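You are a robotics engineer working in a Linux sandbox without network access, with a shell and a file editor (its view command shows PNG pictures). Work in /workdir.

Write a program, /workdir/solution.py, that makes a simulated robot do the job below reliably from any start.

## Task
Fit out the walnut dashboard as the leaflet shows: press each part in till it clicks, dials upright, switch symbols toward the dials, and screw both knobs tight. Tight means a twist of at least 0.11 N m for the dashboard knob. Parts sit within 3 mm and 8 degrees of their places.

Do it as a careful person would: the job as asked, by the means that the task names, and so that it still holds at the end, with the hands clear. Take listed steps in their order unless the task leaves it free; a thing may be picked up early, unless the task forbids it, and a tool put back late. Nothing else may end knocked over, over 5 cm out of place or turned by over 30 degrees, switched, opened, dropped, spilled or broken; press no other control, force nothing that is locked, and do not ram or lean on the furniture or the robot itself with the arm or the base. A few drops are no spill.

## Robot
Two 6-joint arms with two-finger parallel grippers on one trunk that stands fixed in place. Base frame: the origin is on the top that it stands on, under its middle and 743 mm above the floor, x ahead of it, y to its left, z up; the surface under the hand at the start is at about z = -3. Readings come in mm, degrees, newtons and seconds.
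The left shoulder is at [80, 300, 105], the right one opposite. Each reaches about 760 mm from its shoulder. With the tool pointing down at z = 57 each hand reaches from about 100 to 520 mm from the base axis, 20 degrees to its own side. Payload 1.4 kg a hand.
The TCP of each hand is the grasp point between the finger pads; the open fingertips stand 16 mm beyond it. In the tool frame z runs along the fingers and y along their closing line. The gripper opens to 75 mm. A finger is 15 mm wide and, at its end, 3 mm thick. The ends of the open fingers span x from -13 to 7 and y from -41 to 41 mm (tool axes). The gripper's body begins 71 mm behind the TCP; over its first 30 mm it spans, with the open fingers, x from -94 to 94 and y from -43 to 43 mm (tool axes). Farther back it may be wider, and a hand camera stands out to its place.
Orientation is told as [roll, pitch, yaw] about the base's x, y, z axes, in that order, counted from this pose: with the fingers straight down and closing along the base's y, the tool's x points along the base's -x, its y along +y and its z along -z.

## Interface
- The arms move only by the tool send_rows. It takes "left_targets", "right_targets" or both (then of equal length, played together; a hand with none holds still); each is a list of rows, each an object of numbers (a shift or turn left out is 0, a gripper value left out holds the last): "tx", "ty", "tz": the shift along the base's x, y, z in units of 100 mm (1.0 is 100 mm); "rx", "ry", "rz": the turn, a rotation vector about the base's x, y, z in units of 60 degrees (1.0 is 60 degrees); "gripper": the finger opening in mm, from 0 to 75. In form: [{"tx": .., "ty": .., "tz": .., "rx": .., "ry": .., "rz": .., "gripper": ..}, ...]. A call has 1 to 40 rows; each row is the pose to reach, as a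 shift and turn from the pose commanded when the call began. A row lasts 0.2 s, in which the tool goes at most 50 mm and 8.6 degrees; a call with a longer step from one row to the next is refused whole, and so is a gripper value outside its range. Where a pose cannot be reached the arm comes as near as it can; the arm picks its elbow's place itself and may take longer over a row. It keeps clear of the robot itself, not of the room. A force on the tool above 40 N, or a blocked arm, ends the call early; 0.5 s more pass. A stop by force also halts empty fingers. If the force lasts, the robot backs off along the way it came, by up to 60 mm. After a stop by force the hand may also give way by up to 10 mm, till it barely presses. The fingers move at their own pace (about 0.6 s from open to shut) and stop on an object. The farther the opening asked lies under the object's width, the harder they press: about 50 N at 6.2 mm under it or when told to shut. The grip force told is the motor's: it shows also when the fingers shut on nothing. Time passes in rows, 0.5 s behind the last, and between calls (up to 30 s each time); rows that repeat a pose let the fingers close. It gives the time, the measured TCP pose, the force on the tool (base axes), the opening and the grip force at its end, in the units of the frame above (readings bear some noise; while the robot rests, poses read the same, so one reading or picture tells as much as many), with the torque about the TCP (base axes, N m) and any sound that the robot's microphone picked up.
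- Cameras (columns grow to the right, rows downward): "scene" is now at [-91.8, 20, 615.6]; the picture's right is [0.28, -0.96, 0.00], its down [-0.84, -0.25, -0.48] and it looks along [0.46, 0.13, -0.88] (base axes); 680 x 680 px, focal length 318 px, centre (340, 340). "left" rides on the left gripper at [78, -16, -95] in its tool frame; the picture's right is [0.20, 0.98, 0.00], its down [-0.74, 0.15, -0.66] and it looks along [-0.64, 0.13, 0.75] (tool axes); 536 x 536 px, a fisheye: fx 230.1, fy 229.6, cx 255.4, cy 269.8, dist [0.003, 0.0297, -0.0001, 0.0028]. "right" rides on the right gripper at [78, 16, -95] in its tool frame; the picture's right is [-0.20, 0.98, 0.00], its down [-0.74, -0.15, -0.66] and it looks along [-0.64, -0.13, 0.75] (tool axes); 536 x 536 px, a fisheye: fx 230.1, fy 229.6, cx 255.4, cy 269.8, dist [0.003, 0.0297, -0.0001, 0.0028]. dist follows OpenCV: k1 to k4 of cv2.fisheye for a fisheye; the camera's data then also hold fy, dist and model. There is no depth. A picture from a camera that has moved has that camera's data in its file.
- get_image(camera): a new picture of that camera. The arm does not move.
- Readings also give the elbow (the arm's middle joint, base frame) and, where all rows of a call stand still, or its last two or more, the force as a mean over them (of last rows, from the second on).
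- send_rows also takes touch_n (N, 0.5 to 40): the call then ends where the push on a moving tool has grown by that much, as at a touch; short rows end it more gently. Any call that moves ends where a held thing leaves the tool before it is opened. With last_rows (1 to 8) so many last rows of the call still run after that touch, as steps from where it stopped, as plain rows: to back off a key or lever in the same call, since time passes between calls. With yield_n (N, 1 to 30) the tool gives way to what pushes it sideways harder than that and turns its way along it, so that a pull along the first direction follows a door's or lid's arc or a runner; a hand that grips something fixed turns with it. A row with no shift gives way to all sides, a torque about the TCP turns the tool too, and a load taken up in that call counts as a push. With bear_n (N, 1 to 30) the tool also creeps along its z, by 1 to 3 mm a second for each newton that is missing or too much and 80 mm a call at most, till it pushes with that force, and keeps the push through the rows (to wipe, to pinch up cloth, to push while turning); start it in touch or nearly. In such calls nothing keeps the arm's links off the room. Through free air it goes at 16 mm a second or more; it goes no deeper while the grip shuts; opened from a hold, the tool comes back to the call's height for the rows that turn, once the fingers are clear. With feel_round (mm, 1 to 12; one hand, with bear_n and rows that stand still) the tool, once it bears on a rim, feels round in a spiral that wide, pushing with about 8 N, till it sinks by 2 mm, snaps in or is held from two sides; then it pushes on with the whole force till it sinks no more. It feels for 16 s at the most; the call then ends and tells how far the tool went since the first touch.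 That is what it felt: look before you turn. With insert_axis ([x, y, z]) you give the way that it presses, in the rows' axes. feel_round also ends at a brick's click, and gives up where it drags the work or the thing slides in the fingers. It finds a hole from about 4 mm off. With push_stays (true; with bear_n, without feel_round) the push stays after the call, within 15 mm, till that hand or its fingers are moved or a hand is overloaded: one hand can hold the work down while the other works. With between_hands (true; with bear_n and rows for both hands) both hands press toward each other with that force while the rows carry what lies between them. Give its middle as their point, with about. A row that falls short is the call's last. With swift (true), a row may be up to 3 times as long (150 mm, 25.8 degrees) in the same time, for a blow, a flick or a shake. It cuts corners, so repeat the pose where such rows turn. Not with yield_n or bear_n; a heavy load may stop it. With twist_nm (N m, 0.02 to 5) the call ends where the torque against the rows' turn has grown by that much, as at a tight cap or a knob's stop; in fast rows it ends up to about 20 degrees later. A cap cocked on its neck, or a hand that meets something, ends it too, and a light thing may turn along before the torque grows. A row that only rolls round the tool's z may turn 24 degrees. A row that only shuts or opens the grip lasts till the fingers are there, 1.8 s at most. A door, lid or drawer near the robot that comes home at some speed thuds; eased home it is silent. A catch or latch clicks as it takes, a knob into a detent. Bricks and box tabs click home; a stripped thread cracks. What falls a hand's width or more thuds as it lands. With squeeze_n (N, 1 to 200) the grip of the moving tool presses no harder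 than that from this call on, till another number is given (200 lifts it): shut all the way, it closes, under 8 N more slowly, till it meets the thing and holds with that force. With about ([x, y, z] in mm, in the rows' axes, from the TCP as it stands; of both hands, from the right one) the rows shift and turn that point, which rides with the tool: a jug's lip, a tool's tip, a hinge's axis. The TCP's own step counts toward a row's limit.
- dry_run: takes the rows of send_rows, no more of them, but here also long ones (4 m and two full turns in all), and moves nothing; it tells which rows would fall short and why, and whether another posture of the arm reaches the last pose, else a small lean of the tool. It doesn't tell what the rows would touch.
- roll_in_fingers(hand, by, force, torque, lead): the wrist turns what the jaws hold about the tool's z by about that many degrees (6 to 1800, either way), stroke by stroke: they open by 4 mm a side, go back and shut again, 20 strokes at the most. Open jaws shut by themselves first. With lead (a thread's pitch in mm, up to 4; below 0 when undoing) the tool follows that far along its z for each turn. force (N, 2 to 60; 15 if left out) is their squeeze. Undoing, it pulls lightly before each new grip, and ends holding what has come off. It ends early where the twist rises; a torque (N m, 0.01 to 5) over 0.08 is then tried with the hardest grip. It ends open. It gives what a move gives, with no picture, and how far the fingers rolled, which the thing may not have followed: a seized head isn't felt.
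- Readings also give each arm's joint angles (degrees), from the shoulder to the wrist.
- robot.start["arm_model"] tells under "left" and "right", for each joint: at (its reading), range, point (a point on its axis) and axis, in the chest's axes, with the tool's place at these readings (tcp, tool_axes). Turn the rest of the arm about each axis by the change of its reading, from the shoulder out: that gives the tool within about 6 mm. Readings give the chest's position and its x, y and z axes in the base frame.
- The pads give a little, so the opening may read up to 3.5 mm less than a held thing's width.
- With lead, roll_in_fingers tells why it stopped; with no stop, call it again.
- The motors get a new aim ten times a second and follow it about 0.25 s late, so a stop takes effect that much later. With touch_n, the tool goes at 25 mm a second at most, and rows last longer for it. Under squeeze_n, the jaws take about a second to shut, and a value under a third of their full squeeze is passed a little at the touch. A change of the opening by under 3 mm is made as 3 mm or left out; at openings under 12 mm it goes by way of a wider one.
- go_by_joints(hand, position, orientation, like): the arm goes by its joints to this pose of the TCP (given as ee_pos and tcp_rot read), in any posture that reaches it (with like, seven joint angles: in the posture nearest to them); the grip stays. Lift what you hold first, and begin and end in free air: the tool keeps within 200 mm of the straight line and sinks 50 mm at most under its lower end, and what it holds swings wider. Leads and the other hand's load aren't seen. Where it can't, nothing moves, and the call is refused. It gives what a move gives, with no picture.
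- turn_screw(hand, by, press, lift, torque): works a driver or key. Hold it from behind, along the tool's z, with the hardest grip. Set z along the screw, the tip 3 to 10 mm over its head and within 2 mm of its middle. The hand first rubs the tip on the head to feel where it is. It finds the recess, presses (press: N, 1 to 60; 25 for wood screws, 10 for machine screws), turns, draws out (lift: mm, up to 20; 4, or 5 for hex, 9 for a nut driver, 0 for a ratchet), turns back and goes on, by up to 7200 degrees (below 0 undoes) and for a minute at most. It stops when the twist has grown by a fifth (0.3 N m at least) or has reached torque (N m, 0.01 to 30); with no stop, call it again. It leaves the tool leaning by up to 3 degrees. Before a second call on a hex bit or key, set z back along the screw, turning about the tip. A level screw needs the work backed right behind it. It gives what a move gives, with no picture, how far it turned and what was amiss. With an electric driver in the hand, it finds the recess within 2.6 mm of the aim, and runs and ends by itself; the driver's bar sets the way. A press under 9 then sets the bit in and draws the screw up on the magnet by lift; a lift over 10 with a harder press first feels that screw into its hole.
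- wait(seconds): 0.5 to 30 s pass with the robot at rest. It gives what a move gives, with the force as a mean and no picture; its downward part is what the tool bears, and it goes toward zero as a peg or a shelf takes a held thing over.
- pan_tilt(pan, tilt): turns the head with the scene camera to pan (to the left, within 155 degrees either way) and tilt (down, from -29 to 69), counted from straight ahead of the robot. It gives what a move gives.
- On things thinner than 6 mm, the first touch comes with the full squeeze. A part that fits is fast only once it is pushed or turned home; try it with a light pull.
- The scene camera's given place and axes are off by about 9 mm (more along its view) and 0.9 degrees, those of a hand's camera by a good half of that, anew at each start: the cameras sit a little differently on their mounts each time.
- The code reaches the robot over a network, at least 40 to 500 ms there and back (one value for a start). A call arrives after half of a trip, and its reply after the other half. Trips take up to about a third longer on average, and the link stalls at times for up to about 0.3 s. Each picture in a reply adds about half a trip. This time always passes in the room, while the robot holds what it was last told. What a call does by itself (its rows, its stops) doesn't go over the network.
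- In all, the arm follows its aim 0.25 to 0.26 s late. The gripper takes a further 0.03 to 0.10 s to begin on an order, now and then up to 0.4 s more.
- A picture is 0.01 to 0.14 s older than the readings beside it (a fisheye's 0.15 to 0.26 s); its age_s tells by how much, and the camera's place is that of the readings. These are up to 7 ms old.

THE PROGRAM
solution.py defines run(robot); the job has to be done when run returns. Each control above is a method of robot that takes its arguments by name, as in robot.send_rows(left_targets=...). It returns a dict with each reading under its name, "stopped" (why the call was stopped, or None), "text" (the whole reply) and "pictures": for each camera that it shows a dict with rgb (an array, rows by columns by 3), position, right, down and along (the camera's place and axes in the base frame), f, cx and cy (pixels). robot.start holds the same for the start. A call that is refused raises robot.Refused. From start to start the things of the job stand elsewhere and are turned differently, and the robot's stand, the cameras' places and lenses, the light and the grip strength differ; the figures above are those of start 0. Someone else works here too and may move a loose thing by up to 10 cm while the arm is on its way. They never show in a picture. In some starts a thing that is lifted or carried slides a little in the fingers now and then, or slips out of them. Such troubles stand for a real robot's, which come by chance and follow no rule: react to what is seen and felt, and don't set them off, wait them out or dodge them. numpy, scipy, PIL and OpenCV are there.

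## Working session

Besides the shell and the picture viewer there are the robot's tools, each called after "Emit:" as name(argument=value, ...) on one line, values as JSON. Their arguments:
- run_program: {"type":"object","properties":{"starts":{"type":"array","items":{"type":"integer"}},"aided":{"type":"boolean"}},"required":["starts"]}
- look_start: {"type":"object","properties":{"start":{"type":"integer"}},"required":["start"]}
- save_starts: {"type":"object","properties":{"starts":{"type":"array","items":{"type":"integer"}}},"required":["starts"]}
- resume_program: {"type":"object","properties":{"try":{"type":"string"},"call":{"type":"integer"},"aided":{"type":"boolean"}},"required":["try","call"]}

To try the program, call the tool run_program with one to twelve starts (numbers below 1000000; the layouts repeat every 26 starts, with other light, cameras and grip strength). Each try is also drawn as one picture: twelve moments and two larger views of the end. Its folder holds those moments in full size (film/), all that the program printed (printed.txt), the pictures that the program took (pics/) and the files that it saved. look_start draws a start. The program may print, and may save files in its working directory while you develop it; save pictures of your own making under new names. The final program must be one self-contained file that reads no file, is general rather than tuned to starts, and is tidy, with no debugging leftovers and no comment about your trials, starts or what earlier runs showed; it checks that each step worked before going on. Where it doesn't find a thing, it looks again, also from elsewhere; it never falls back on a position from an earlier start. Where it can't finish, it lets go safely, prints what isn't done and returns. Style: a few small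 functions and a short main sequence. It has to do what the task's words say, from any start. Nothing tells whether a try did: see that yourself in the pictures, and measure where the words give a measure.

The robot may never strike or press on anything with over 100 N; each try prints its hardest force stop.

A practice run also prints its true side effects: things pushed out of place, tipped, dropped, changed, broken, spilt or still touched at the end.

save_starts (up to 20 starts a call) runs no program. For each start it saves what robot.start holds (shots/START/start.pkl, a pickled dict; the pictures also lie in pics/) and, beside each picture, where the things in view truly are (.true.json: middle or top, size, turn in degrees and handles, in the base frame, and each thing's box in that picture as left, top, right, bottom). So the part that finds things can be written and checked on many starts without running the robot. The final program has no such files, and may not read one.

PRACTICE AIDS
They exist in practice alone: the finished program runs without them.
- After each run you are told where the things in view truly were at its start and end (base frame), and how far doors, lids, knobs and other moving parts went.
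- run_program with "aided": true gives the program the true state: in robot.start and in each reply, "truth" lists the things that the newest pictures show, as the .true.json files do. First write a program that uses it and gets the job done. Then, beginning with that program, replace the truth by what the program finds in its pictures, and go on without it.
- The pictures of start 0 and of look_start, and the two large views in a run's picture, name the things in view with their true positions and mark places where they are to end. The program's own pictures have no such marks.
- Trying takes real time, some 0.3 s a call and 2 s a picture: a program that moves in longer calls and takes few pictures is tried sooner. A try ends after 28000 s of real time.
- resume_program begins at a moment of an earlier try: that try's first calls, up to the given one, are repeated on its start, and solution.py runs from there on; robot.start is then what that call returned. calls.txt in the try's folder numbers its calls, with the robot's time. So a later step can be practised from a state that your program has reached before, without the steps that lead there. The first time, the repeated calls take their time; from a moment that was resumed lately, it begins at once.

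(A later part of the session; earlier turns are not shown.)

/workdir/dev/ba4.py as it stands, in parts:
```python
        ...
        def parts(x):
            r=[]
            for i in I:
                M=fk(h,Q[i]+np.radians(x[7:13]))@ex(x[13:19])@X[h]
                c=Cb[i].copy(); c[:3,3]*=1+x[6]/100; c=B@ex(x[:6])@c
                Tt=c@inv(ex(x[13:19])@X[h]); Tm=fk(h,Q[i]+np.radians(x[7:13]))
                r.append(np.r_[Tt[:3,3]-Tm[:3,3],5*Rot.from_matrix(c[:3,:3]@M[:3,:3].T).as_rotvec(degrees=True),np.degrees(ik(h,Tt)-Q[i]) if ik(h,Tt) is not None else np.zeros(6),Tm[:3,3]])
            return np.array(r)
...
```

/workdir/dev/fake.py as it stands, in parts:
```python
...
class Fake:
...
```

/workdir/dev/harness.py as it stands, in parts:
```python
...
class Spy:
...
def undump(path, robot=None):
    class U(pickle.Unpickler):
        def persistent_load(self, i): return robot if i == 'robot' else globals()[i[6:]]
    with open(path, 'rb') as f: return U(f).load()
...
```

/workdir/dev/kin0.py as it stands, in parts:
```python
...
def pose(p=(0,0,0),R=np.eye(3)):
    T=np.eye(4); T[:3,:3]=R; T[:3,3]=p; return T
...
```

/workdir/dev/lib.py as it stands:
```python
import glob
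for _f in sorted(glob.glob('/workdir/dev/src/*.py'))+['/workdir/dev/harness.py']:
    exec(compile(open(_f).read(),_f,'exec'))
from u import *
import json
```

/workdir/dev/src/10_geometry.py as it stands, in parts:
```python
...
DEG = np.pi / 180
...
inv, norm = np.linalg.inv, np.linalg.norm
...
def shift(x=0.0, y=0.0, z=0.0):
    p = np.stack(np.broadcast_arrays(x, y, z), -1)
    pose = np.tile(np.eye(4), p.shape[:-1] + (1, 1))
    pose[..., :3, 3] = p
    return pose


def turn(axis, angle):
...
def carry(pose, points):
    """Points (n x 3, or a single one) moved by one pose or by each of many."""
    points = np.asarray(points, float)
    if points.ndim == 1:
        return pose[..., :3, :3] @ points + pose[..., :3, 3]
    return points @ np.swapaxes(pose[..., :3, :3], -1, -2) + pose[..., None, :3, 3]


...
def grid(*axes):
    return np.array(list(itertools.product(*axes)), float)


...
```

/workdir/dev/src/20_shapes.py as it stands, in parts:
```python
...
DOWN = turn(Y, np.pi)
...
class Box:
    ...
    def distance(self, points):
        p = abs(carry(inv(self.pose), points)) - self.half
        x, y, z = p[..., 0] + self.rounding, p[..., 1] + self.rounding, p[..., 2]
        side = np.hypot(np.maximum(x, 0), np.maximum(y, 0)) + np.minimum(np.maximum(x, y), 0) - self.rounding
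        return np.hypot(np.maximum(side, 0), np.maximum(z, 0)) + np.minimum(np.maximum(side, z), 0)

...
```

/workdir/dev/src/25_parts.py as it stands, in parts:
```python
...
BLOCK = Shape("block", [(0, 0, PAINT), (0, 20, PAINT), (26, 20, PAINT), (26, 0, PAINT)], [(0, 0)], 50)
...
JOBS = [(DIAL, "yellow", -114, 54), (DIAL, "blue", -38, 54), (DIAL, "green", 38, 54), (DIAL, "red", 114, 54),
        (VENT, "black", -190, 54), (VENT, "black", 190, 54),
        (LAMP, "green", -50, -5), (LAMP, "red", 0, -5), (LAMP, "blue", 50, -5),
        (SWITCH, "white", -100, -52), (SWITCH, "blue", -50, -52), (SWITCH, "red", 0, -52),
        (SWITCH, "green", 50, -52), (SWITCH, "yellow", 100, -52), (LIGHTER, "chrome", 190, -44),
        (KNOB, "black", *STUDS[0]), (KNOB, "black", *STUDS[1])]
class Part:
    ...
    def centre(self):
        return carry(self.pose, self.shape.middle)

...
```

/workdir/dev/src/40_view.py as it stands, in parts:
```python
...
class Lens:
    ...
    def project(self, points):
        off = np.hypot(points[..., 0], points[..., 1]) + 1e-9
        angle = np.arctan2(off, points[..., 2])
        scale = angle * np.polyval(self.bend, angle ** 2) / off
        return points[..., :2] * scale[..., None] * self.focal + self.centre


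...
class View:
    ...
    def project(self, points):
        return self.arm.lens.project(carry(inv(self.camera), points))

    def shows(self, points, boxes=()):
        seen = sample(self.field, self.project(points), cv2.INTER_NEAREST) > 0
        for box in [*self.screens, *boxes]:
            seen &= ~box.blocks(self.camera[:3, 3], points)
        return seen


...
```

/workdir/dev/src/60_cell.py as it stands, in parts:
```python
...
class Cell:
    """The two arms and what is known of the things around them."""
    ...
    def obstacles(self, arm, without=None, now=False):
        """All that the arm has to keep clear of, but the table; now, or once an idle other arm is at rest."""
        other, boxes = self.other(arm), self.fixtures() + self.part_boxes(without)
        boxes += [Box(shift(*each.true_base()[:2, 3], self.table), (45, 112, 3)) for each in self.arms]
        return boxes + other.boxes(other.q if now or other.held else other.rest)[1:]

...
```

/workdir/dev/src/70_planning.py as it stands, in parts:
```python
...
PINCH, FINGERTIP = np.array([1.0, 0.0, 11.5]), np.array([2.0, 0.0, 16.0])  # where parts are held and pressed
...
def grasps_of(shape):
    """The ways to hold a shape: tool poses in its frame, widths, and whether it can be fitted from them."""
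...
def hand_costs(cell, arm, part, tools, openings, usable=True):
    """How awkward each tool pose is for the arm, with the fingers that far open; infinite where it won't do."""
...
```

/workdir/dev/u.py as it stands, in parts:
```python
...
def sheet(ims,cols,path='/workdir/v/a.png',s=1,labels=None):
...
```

```bash
cd /workdir/dev; cat >> data.py <<'E'
def surveyed(n):
    """a fresh cell with the surveyed state of an old run"""
    from fake import Fake
    old,V=undump(glob.glob(f'/workdir/dev/S_0*_start{n}.pkl')[0])
    cell=Cell(Spy(Fake(n))); cell.panel,cell.leaflet=old.panel,old.leaflet
    for a,b in zip(cell.arms,old.arms): a.errors=b.errors; a.grey=b.grey
    cell.parts=[Part(*j) for j in JOBS]+[Part(BLOCK,'wooden')]
    for p,o in zip(cell.parts,old.parts): p.pose=o.pose
    return cell,V
def boxes_on(v,boxes,c,h,size):
    px=v.project(c); m=cv2.resize(cv2.getRectSubPix(v.rgb,(2*h,2*h),tuple(map(float,px))),(size,size),interpolation=cv2.INTER_CUBIC); m=(255*(m/255)**.7).astype(np.uint8)
    for b in boxes:
        C=grid(*[(-1,1)]*3)
        for i,j in itertools.combinations(range(8),2):
            if abs(C[i]-C[j]).sum()==2: cv2.polylines(m,[(((v.project(carry(b.pose,np.linspace(C[i],C[j],30)*b.half))-px)*size/2/h+size/2)*8).astype(np.int32)],False,(255,0,255),1,cv2.LINE_AA,3)
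    return m
E
cat > t12.py <<'E'
from data import *
o=[];lab=[]
for n in (0,1,2,4,5,6,7,8,9,10,11,12,13):
    cell,V=surveyed(n)
    for p in cell.parts[:17]:
        if p.pose is None: continue
        G,W,F=grasps_of(p.shape); cnt=[]
        for play in (16,8): cnt.append(sum(int(np.isfinite(hand_costs(cell,a,p,p.pose@G,W+play)).sum()) for a in cell.arms))
        if cnt[0]<4:
            sp,pi,ro=DEG*grid(range(0,360,15),range(-48,49,6),(-12,0,12)).T
            T=shift(*p.centre())@turn(Z,sp)@turn(Y,pi)@turn(X,ro)@DOWN@shift(*-PINCH); w=2*abs(carry(inv(T)@p.pose,p.shape.edges)[...,1]).max(1)
            cnt.append(sum(int(np.isfinite(hand_costs(cell,a,p,T,np.ceil((w+8)/4)*4)).sum()) for a in cell.arms))
            B=cell.obstacles(cell.arms[0],p); d=[b.distance(p.centre()) for b in B]; P=inv(cell.panel)@p.pose
            print(n,p.name,cnt,'panel',carry(P,p.shape.middle)[:2].round(),'axis',P[:2,2].round(1),'nearest',np.argsort(d)[:2],np.sort(d)[:2].round(),'r',[int(norm((p.centre()-a.base[:3,3])[:2])) for a in cell.arms])
            v=min(V['survey'],key=lambda v:norm(v.camera[:3,3]-p.centre())-1000*v.shows(p.centre())); o.append(boxes_on(v,[b for b,x in zip(B,d) if x<50],p.centre(),60,360)); lab.append(f'{n} {p.name}')
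        p.pose=cell.panel@shift(*p.place)
sheet(o,5,labels=lab)
E
python t12.py
```

```text
0 red lamp [1, 1, 9] panel [264. 264.] axis [-0.6  0.8] nearest [7 8] [50. 54.] r [628, 532]
0 green switch [1, 1, 8] panel [ 399. -175.] axis [-0.5 -0.9] nearest [29  4] [ 9. 33.] r [514, 99]
2 white switch [1, 1, 6] panel [475. 143.] axis [0. 1.] nearest [27 21] [48. 54.] r [1085, 600]
2 blue switch [2, 3, 49] panel [   4. -163.] axis [0.5 0.8] nearest [1 0] [65. 68.] r [552, 133]
2 red switch [2, 2, 9] panel [518.  86.] axis [-0.7 -0.7] nearest [24 27] [85. 95.] r [1108, 593]
4 blue lamp [1, 3, 8] panel [ 60. 119.] axis [ 0.9 -0.4] nearest [1 0] [21. 24.] r [333, 570]
4 red switch [0, 0, 15] panel [ 296. -244.] axis [ 0.2 -1. ] nearest [5 6] [27. 46.] r [385, 219]
6 red lamp [3, 9, 19] panel [260.  90.] axis [0.1 1. ] nearest [1 0] [13. 25.] r [770, 392]
7 blue lamp [2, 4, 24] panel [204. 146.] axis [-0.4  0.9] nearest [1 7] [48. 49.] r [809, 447]
7 blue switch [1, 1, 7] panel [471. 196.] axis [-1.  -0.2] nearest [27 23] [ 61. 224.] r [1072, 616]
7 red switch [0, 0, 10] panel [ 205. -119.] axis [-0.2 -1. ] nearest [1 0] [21. 24.] r [727, 205]
7 chrome lighter [1, 1, 10] panel [ 120. -177.] axis [-0.9  0.4] nearest [ 4 29] [47. 66.] r [635, 113]
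8 blue switch [0, 0, 0] panel [ 205. -115.] axis [ 1.  -0.2] nearest [1 0] [17. 20.] r [693, 131]
8 yellow switch [2, 2, 9] panel [506. 249.] axis [-0.7  0.7] nearest [26 25] [126. 205.] r [1112, 602]
9 green lamp [0, 1, 2] panel [ 96. 114.] axis [ 1.  -0.2] nearest [1 0] [16. 19.] r [417, 555]
9 blue lamp [1, 1, 11] panel [262.  67.] axis [ 0.8 -0.6] nearest [1 0] [15. 27.] r [492, 416]
11 blue lamp [0, 3, 13] panel [349. 175.] axis [-0.2 -1. ] nearest [27 21] [ 23. 101.] r [957, 501]
11 black knob [0, 0, 5] panel [  49. -168.] axis [0. 0.] nearest [ 4 29] [30. 43.] r [565, 94]
12 red switch [3, 3, 53] panel [ 157. -158.] axis [0.5 0.9] nearest [1 0] [60. 63.] r [601, 142]
13 red lamp [0, 0, 3] panel [ 87. 109.] axis [ 0.2 -1. ] nearest [1 0] [11. 14.] r [685, 403]
13 blue switch [2, 2, 35] panel [208. 149.] axis [0.1 1. ] nearest [7 1] [46. 51.] r [811, 460]
13 chrome lighter [0, 11, 12] panel [ 184. -113.] axis [ 0.9 -0.5] nearest [1 0] [15. 18.] r [705, 207]
```

View /workdir/v/a.png

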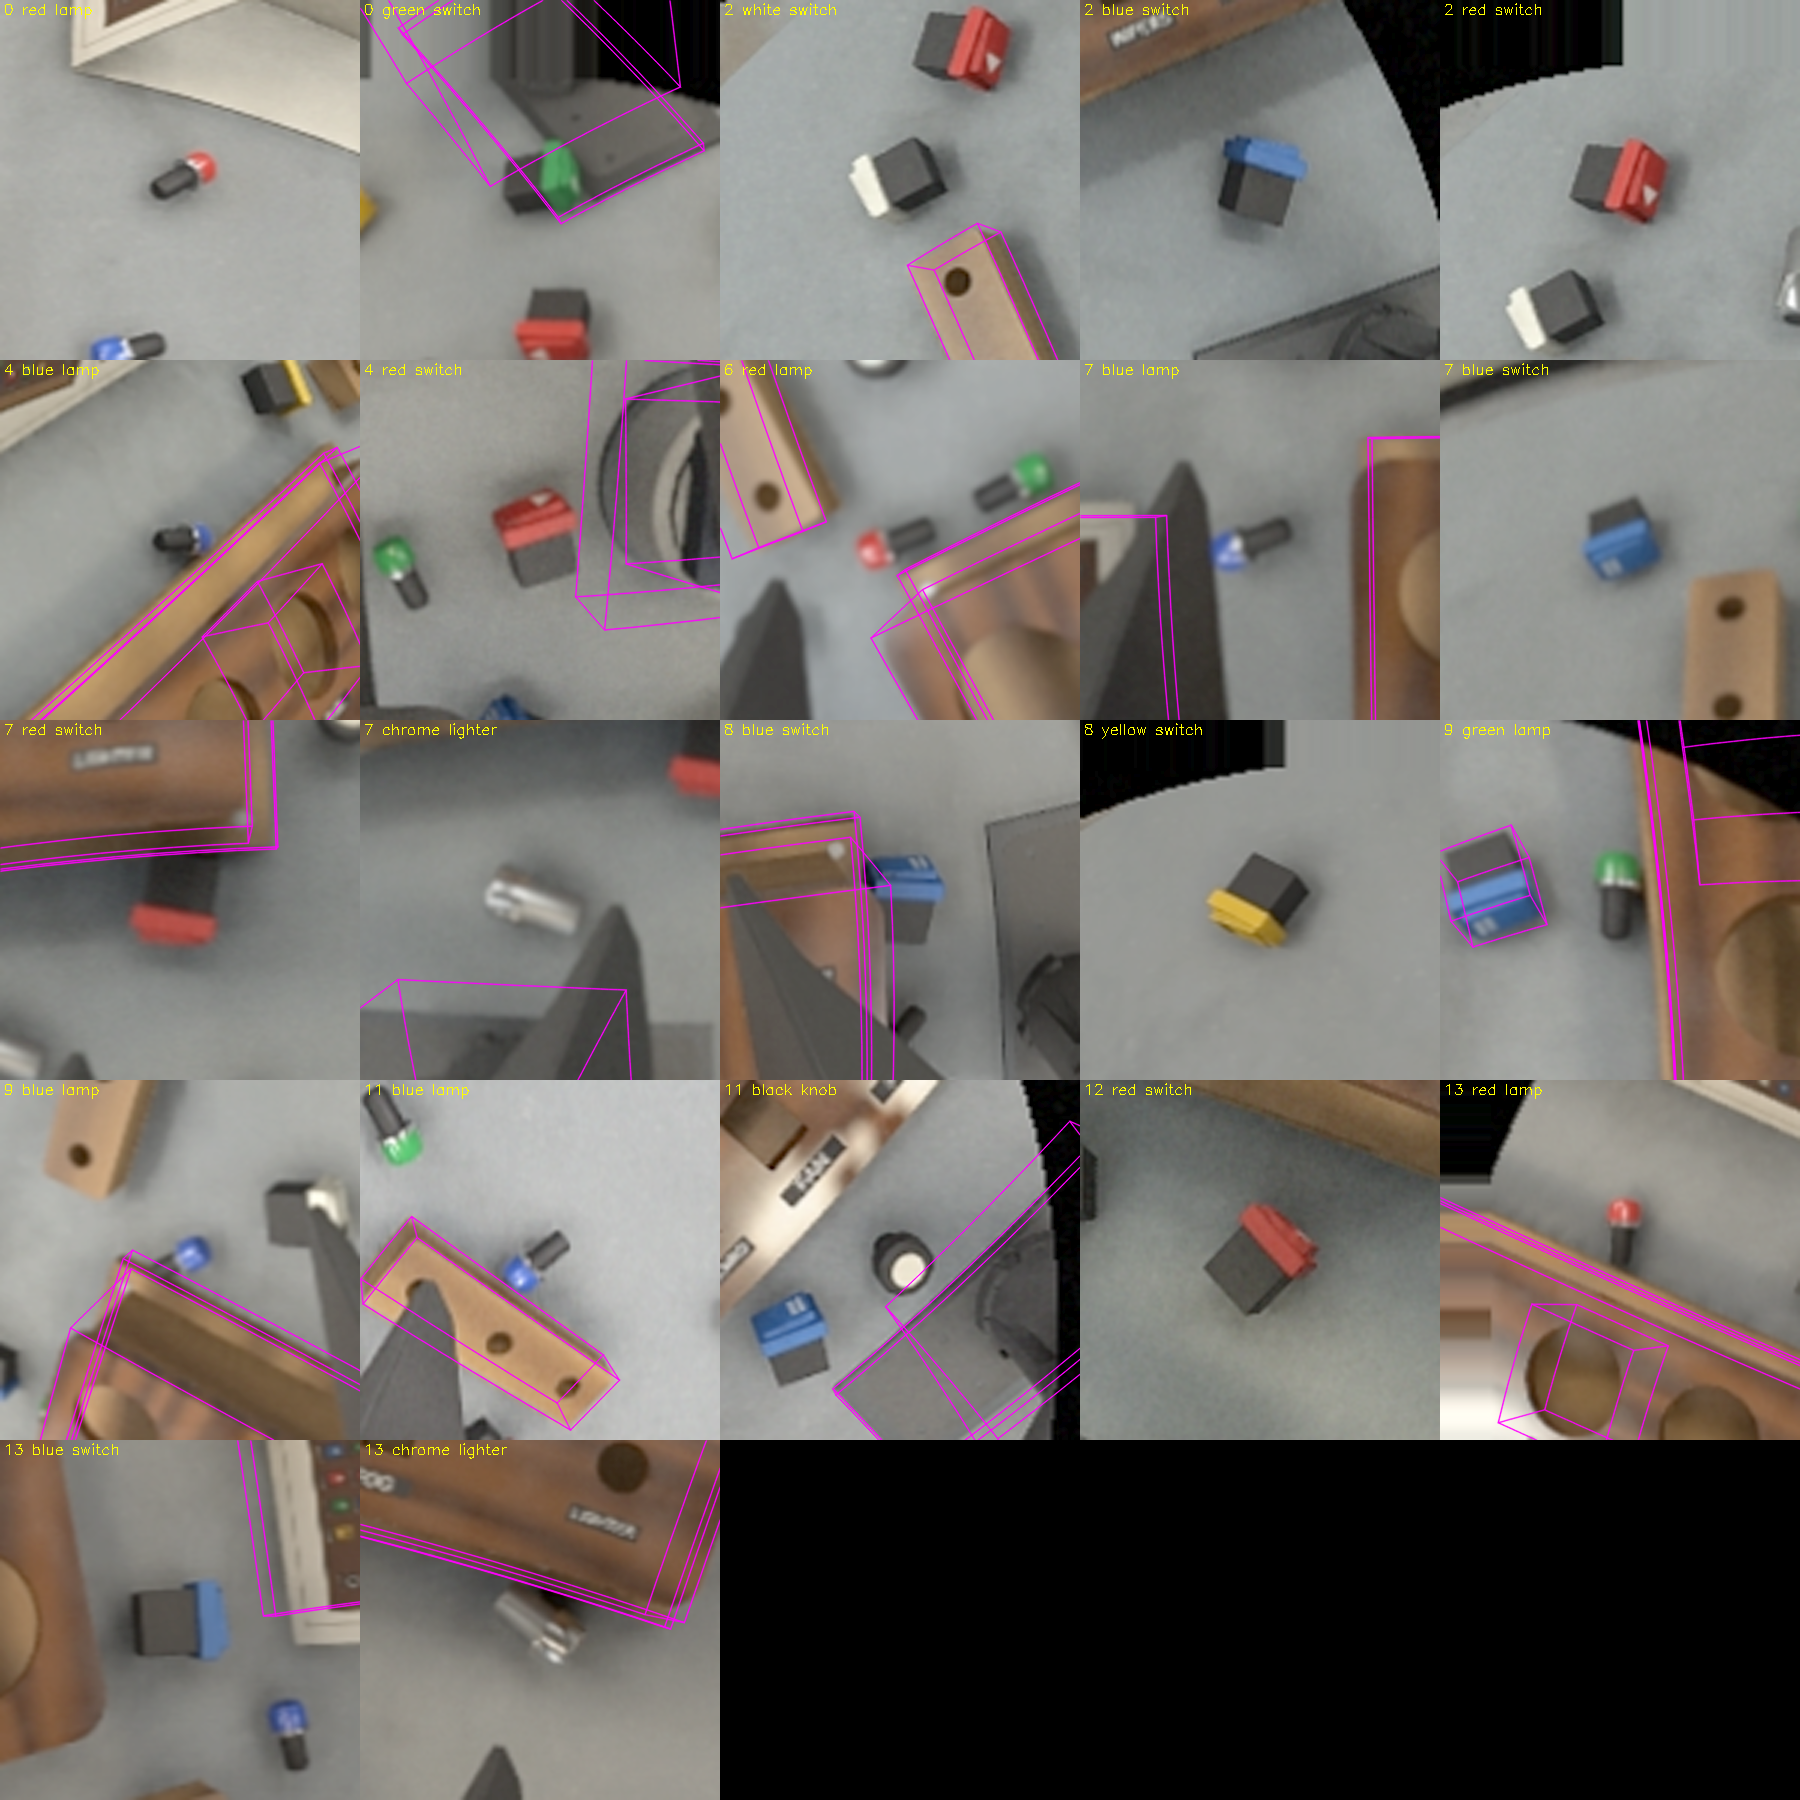

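```bash
cd /workdir/dev; ls; wc -l src/*; cat src/10_geometry.py src/20_shapes.py src/25_parts.py
```

```text
L005_start11.pkl
L005_start5.pkl
L006_start11.pkl
L006_start5.pkl
S_007_start0.pkl
S_007_start10.pkl
S_007_start11.pkl
S_007_start5.pkl
S_011_start1.pkl
S_011_start12.pkl
S_011_start13.pkl
S_011_start2.pkl
S_011_start4.pkl
S_011_start6.pkl
S_011_start7.pkl
S_011_start8.pkl
S_011_start9.pkl
arm0.py
ba1.py
ba2.py
ba3.py
ba4.py
ba5.py
ba_005_start11.pkl
ba_005_start5.pkl
build.sh
cal0.py
cal1.py
cal2.py
calx.pkl
data.py
exp1.py
exp2.py
fake.py
full.py
harness.py
jt.py
kin0.py
lab.pkl
leaf.py
lib.py
m1.py
m2.py
m3.py
m4.py
m5.py
m6.py
moved.py
o.py
o1
o2
pm.py
show.py
src
src_old1
t0.py
t1.py
t10.py
t11.py
t12.py
t2.py
t3.py
t4.py
t5.py
t6.py
t6_011.txt
t7.py
t8.py
t9.py
tr_005_start11.pkl
tr_005_start5.pkl
truecam.pkl
u.py
   95 src/10_geometry.py
   71 src/20_shapes.py
  102 src/25_parts.py
  195 src/30_arm.py
  119 src/40_view.py
  180 src/50_finding.py
  239 src/60_cell.py
   89 src/70_planning.py
  205 src/80_skills.py
   39 src/90_main.py
 1334 total
"""Fit out the walnut dashboard: dials, vents, lamps, switches, lighter, knobs.

Lengths are in mm and angles in radians; a pose is a 4 x 4 matrix in the base frame.
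"""
import itertools

import cv2
import numpy as np
from scipy import ndimage, optimize
from scipy.spatial.transform import Rotation

DEG = np.pi / 180
X, Y, Z = range(3)
inv, norm = np.linalg.inv, np.linalg.norm


# ---------------------------------------------------------------- geometry

def shift(x=0.0, y=0.0, z=0.0):
    p = np.stack(np.broadcast_arrays(x, y, z), -1)
    pose = np.tile(np.eye(4), p.shape[:-1] + (1, 1))
    pose[..., :3, 3] = p
    return pose


def turn(axis, angle):
    i, j = (axis + 1) % 3, (axis + 2) % 3
    pose = np.tile(np.eye(4), np.shape(angle) + (1, 1))
    pose[..., i, i] = pose[..., j, j] = np.cos(angle)
    pose[..., j, i] = np.sin(angle)
    pose[..., i, j] = -np.sin(angle)
    return pose


def nudge(v):
    """The pose of a shift v[:3] and a rotation vector v[3:]."""
    pose = shift(*v[:3])
    pose[:3, :3] = cv2.Rodrigues(np.array(v[3:], float))[0]
    return pose


def carry(pose, points):
    """Points (n x 3, or a single one) moved by one pose or by each of many."""
    points = np.asarray(points, float)
    if points.ndim == 1:
        return pose[..., :3, :3] @ points + pose[..., :3, 3]
    return points @ np.swapaxes(pose[..., :3, :3], -1, -2) + pose[..., None, :3, 3]


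def rotvec(a, b):
    """The turn from pose b to pose a, in base axes."""
    return Rotation.from_matrix(a[..., :3, :3] @ np.swapaxes(b[..., :3, :3], -1, -2)).as_rotvec()


def grid(*axes):
    return np.array(list(itertools.product(*axes)), float)


def wrap(angle):
    return (angle + np.pi) % (2 * np.pi) - np.pi


# ---------------------------------------------------------------- the arm's chain

LOW = DEG * np.array([-148, -88, 2, -88, -88, -118])
HIGH = DEG * np.array([148, 118, 175, 88, 88, 118])
UPPER_ARM, FOREARM, WRIST, ELBOW_BEND = 264.0, 252.3, 74.0, 13.77 * DEG
TOOL = np.array([44.0, 0.0, 166.3])


def chain(base, q):
    """The frames of the six links and of the tool at joint angles q."""
    q = np.moveaxis(q, -1, 0)
    steps = [base @ turn(Z, q[0]), shift(20) @ turn(Y, q[1]),
             shift(z=UPPER_ARM) @ turn(Y, q[2] - ELBOW_BEND),
             shift(z=FOREARM) @ turn(Y, q[3] + ELBOW_BEND),
             shift(z=WRIST) @ turn(X, q[4]), turn(Z, q[5]), shift(*TOOL)]
    return list(itertools.accumulate(steps, np.matmul))


def solve(base, pose):
    """The joint angles for a tool pose; NaN where it is too far away."""
    x, y, z = np.moveaxis(carry(pose, -TOOL) - base[:3, 3], -1, 0)
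    heading = np.arctan2(y, x)
    m = turn(Z, -heading) @ pose
    pitch = np.arctan2(m[..., 0, 2], m[..., 2, 2]) % (2 * np.pi)
    r, h = np.hypot(x, y) - 20 - WRIST * np.sin(pitch), z - WRIST * np.cos(pitch)
    c = (r * r + h * h - UPPER_ARM ** 2 - FOREARM ** 2) / (2 * UPPER_ARM * FOREARM)
    bend = np.arccos(np.where(abs(c) < 1, c, np.nan))
    lift = np.arctan2(r, h) - np.arctan2(FOREARM * np.sin(bend), UPPER_ARM + FOREARM * c)
    elbow = bend + ELBOW_BEND
    return np.stack([heading, lift, elbow, pitch - lift - elbow, -np.arcsin(np.clip(m[..., 1, 2], -1, 1)),
                     np.arctan2(m[..., 1, 0], m[..., 1, 1])], -1)


# ---------------------------------------------------------------- the gripper

DOWN = turn(Y, np.pi)
OPEN = 75.0
# A finger's cross-sections in the tool frame: z, x of its back edge, thickness.
FINGER = np.array([(16, -4, 2), (0, -16, 5.5), (-20, -34, 10.5), (-38, -59, 17), (-58, -91, 24), (-75, -91, 24)])
FINGER_FRONT = 7.0
# Balls that fill a finger (x, y from its pad, z, radius) and the rest of the hand (x, y, z, radius).
FINGER_BALLS = np.array([(4.5, 1.5, 14, 2), (-2, 1.5, 14, 2), (4, 2.5, 6, 3), (-8, 2.5, 5, 3), (3, 4, -5, 4.5),
                         (-15, 4, -7, 4.5), (1, 6, -20, 7), (-28, 6, -22, 6), (-2, 9, -38, 10), (-46, 8, -39, 9),
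                         (-4, 13, -57, 14), (-34, 13, -57, 14), (-64, 12, -54, 12), (-82, 7, -59, 10),
                         (-82, 18, -59, 10)])
HAND_BALLS = np.array([(x, y, -77, 14) for x in (-84, -44, -4) for y in (-31, 0, 31)]
                      + [(-44, 0, z, 32) for z in (-105, -140, -175)]
                      + [(-82, 0, -98, 18), (10, 5, -122, 10), (45, 10, -119, 10)])


def hand_balls(width, side):
    """Balls (x, y, z, radius) that fill the hand and its camera, in the tool frame."""
    finger = FINGER_BALLS + [0, width / 2, 0, 0]
    return np.vstack([finger, finger * [1, -1, 1, 1], HAND_BALLS * [1, -side, 1, 1], [(89, -19 * side, -108, 25)]])


def finger_pieces(width):
    """The corners of convex pieces that make up both fingers."""
    return [np.array([(x, sign * (width / 2 + y), z) for z, back, thickness in pair
                      for x, y in ((back, 0), (FINGER_FRONT, 0), (FINGER_FRONT, thickness), (back, thickness))])
            for sign in (-1, 1) for pair in zip(FINGER, FINGER[1:])]


# ---------------------------------------------------------------- the dashboard

# The panel's frame: on its top, x to the right along the rows, y toward the dials.
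PANEL_HALF, PANEL_HEIGHT, BENCH_HALF = (235, 95), 72.0, (585, 360)
LABELS = np.array([(x, 17, 0) for x in (-114, -38, 38, 114)] + [(x, -21, 0) for x in (-50, 0, 50)]
                  + [(x, -78, 0) for x in (-100, -50, 0, 50, 100)] + [(x, -68, 0) for x in (-200, -148, 190)], float)
LABEL_SIZE = np.array([30, 7.5])
STUDS, STUD_HEIGHT = [(-200, -44), (-148, -44)], 16.0
LEAFLET_HALF, LEAFLET_LENGTH, LEAFLET_LEAN = 210, 297, 30 * DEG


class Box:
    """An obstacle: a box about the origin of its pose, its upright edges rounded."""

    def __init__(self, pose, half, rounding=0.0):
        self.pose, self.half, self.rounding = pose, np.array(half, float), rounding

    def distance(self, points):
        p = abs(carry(inv(self.pose), points)) - self.half
        x, y, z = p[..., 0] + self.rounding, p[..., 1] + self.rounding, p[..., 2]
        side = np.hypot(np.maximum(x, 0), np.maximum(y, 0)) + np.minimum(np.maximum(x, y), 0) - self.rounding
        return np.hypot(np.maximum(side, 0), np.maximum(z, 0)) + np.minimum(np.maximum(side, z), 0)

    def blocks(self, eye, points):
        """Whether the box lies between the eye and each point."""
        a, b = carry(inv(self.pose), eye), carry(inv(self.pose), points)
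        near, far = np.sort([(sign * self.half - a) / (b - a + 1e-9) for sign in (-1, 1)], 0)
        return np.maximum(near.max(-1), 0) < np.minimum(far.min(-1), 1)


def clearance(centres, radii, boxes):
    """The least gap between any ball and any box, for each set of balls (up to 60 mm)."""
    gap = np.full(centres.shape[:-1], 60.0)
    for box in boxes:
        extent = abs(box.pose[:3, :3]) @ box.half + 60 + radii.max()
        near = ((abs(centres[..., 0] - box.pose[0, 3]) < extent[0]) & (abs(centres[..., 1] - box.pose[1, 3]) < extent[1])
                & (abs(centres[..., 2] - box.pose[2, 3]) < extent[2]))
        gap[near] = np.minimum(gap[near], box.distance(centres[near]) - np.broadcast_to(radii, gap.shape)[near])
    return gap.min(-1)


# ---------------------------------------------------------------- the parts

BLACK, PAINT, CREAM, METAL = range(4)


class Shape:
    """A body stacked along z from rings: (z, half width, finish up to the next ring).

    z = 0 rests on the panel once the part is home. With oblong, it has corners and is that much longer in y.
    """

    def __init__(self, name, rings, rests, oblong=None):
        self.name, self.oblong = name, oblong
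        self.z, self.r, finishes = np.array(rings, float).T
        self.bottom, self.top = self.z[0], self.z[-1]
        self.half = np.array([self.r.max(), self.r.max() + (oblong or 0), (self.top - self.bottom) / 2])
        self.middle = np.array([0, 0, self.bottom + self.half[2]])
        radius = norm(self.half[:2]) if oblong else self.half[0] + 2
        self.balls = np.array([(0, 0, self.bottom + radius / 2, radius), (0, 0, self.top - radius / 2, radius)])
        cuts = np.ceil(np.hypot(np.diff(self.z), np.diff(self.r)) / 4)
        steps = np.concatenate([i + np.arange(n) / n for i, n in enumerate(cuts)] + [[len(cuts)]])
        z, r = (np.interp(steps, np.arange(len(rings)), column)[:, None] for column in (self.z, self.r))
        x, y = np.cos(np.arange(41) * np.pi / 20), np.sin(np.arange(41) * np.pi / 20)
        if oblong:
            x, y = [x, y] / np.maximum(abs(x), abs(y))
        self.mesh(np.stack([r * x, (r + (oblong or 0)) * y, z + 0 * x], -1), finishes[steps[:-1].astype(int)])
        poses = [turn(Y, tilt * DEG) @ turn(Z, spin * DEG) @ shift(*-self.middle) for tilt, spin in rests]
        self.rests = [shift(z=-carry(pose, self.edges)[:, 2].min()) @ pose for pose in poses]

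    def mesh(self, corners, finishes):
        """Facets with their areas and finishes, and the edges between each two of them."""
        a, b, c, d = corners[:-1, :-1], corners[:-1, 1:], corners[1:, 1:], corners[1:, :-1]
        self.facets, self.areas = (a + b + c + d).reshape(-1, 3) / 4, np.cross(c - a, d - b).reshape(-1, 3) / 2
        self.finishes = np.repeat(finishes, a.shape[1]).astype(int)
        index = np.arange(len(self.facets)).reshape(a.shape[:2])
        self.edges = np.concatenate([b + c, (c + d)[:-1]]).reshape(-1, 3) / 2
        self.spans = np.concatenate([c - b, (c - d)[:-1]]).reshape(-1, 3)
        self.between = np.stack([np.r_[index, index[:-1]].ravel(), np.r_[np.roll(index, -1, 1), index[1:]].ravel()])

    def exposed(self, points, eye):
        """Whether the body leaves the line from each point to the eye free."""
        rays = (eye - points) / norm(eye - points, axis=1, keepdims=True)
        x, y, z = (points + rays * np.array([1, 2, 4, 7, 10, 14, 19, 25, 32, 40])[:, None, None]).T
        r = np.maximum(abs(x), abs(y) - self.oblong) if self.oblong else np.hypot(x, y)
        return (r > np.interp(z, self.z, self.r, 0, 0) - 0.4).all(1)

    def aspect(self, eye):
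        """What an eye sees: the outlines' edges, and the facets with their apparent areas."""
        rays = eye - self.facets
        areas = (self.areas * rays).sum(1) / norm(rays, axis=1)
        looks = np.where(areas > 0, self.finishes, -1)[self.between]
        edges, facets = np.flatnonzero(looks[0] != looks[1]), np.flatnonzero(areas > 0)[::2]
        facets = facets[self.exposed(self.facets[facets], eye)]
        return edges[self.exposed(self.edges[edges], eye)], facets, 2 * areas[facets]


def bezelled(body, rim):
    return [(-34, 0, body), (-34, 24.2, body), (-32, 25.8, body), (0, 25.8, rim), (0, 28.6, rim), (9.7, 28.6, rim)]


# Rests are (tilt, spin) in degrees; the first is how the part is delivered.
DIAL = Shape("dial", bezelled(PAINT, METAL) + [(9.7, 24.3, BLACK), (9.7, 18.1, PAINT), (9.7, 13.8, BLACK), (9.7, 0, BLACK)],
             [(0, 0), (85, 0), (180, 0)])
VENT = Shape("vent", bezelled(BLACK, BLACK) + [(9.7, 5, METAL), (9.7, 0, METAL)], [(0, 0), (85, 0), (180, 0)])
LAMP = Shape("lamp", [(-21.5, 0, BLACK), (-21.5, 4.3, BLACK), (-19.5, 5.9, BLACK), (0, 5.9, METAL), (0, 9.2, METAL),
                      (2.3, 9.2, METAL), (2.3, 8.8, PAINT), (10, 8.4, PAINT), (13, 7.4, PAINT), (13.7, 5, PAINT),
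                      (13.7, 0, PAINT)], [(90, 0), (79, 0), (0, 0), (180, 0)])
SWITCH = Shape("switch", [(-25, 0, BLACK), (-25, 9.4, BLACK), (0, 9.8, PAINT), (0, 12.4, PAINT), (7.9, 12.4, PAINT),
                          (7.9, 8.8, PAINT), (11.8, 8.8, PAINT), (11.8, 0, PAINT)],
               [(84, 0), (83, 90), (0, 0), (180, 0)], oblong=4.4)
LIGHTER = Shape("lighter", [(-25.7, 0, METAL), (-25.7, 9.8, METAL), (-24, 10.4, METAL), (0, 10.4, METAL), (0, 13.3, METAL),
                            (15.5, 12.5, METAL), (15.5, 8.1, BLACK), (16, 8.1, BLACK), (16, 0, BLACK)],
                [(83, 0), (0, 0), (180, 0)])
KNOB = Shape("knob", [(0, 0, BLACK), (0, 8.1, BLACK), (11.7, 8.1, BLACK), (11.7, 13.5, BLACK), (24.4, 13.5, BLACK),
                      (24.4, 8.1, CREAM), (26, 8.1, CREAM), (26, 0, CREAM)], [(0, 0), (90, 0), (180, 0)])
BLOCK = Shape("block", [(0, 0, PAINT), (0, 20, PAINT), (26, 20, PAINT), (26, 0, PAINT)], [(0, 0)], 50)

HUES = {"red": (0, 13), "wooden": (27, 11), "yellow": (47, 11), "green": (135, 35), "blue": (220, 30)}
# The leaflet's steps: shape, colour and place on the panel.
JOBS = [(DIAL, "yellow", -114, 54), (DIAL, "blue", -38, 54), (DIAL, "green", 38, 54), (DIAL, "red", 114, 54),
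        (VENT, "black", -190, 54), (VENT, "black", 190, 54),
        (LAMP, "green", -50, -5), (LAMP, "red", 0, -5), (LAMP, "blue", 50, -5),
        (SWITCH, "white", -100, -52), (SWITCH, "blue", -50, -52), (SWITCH, "red", 0, -52),
        (SWITCH, "green", 50, -52), (SWITCH, "yellow", 100, -52), (LIGHTER, "chrome", 190, -44),
        (KNOB, "black", *STUDS[0]), (KNOB, "black", *STUDS[1])]


class Part:
    def __init__(self, shape, colour, *place):
        self.shape, self.colour, self.place = shape, colour, place
        self.name = f"{colour} {shape.name}"
        self.pose, self.decoys = None, []  # decoys: places where it was looked for in vain
        self.entered = self.done = False

    def centre(self):
        return carry(self.pose, self.shape.middle)

    def box(self):
        shape = self.shape
        return Box(self.pose @ shift(*shape.middle), shape.half, 0 if shape.oblong else shape.half[0])
```

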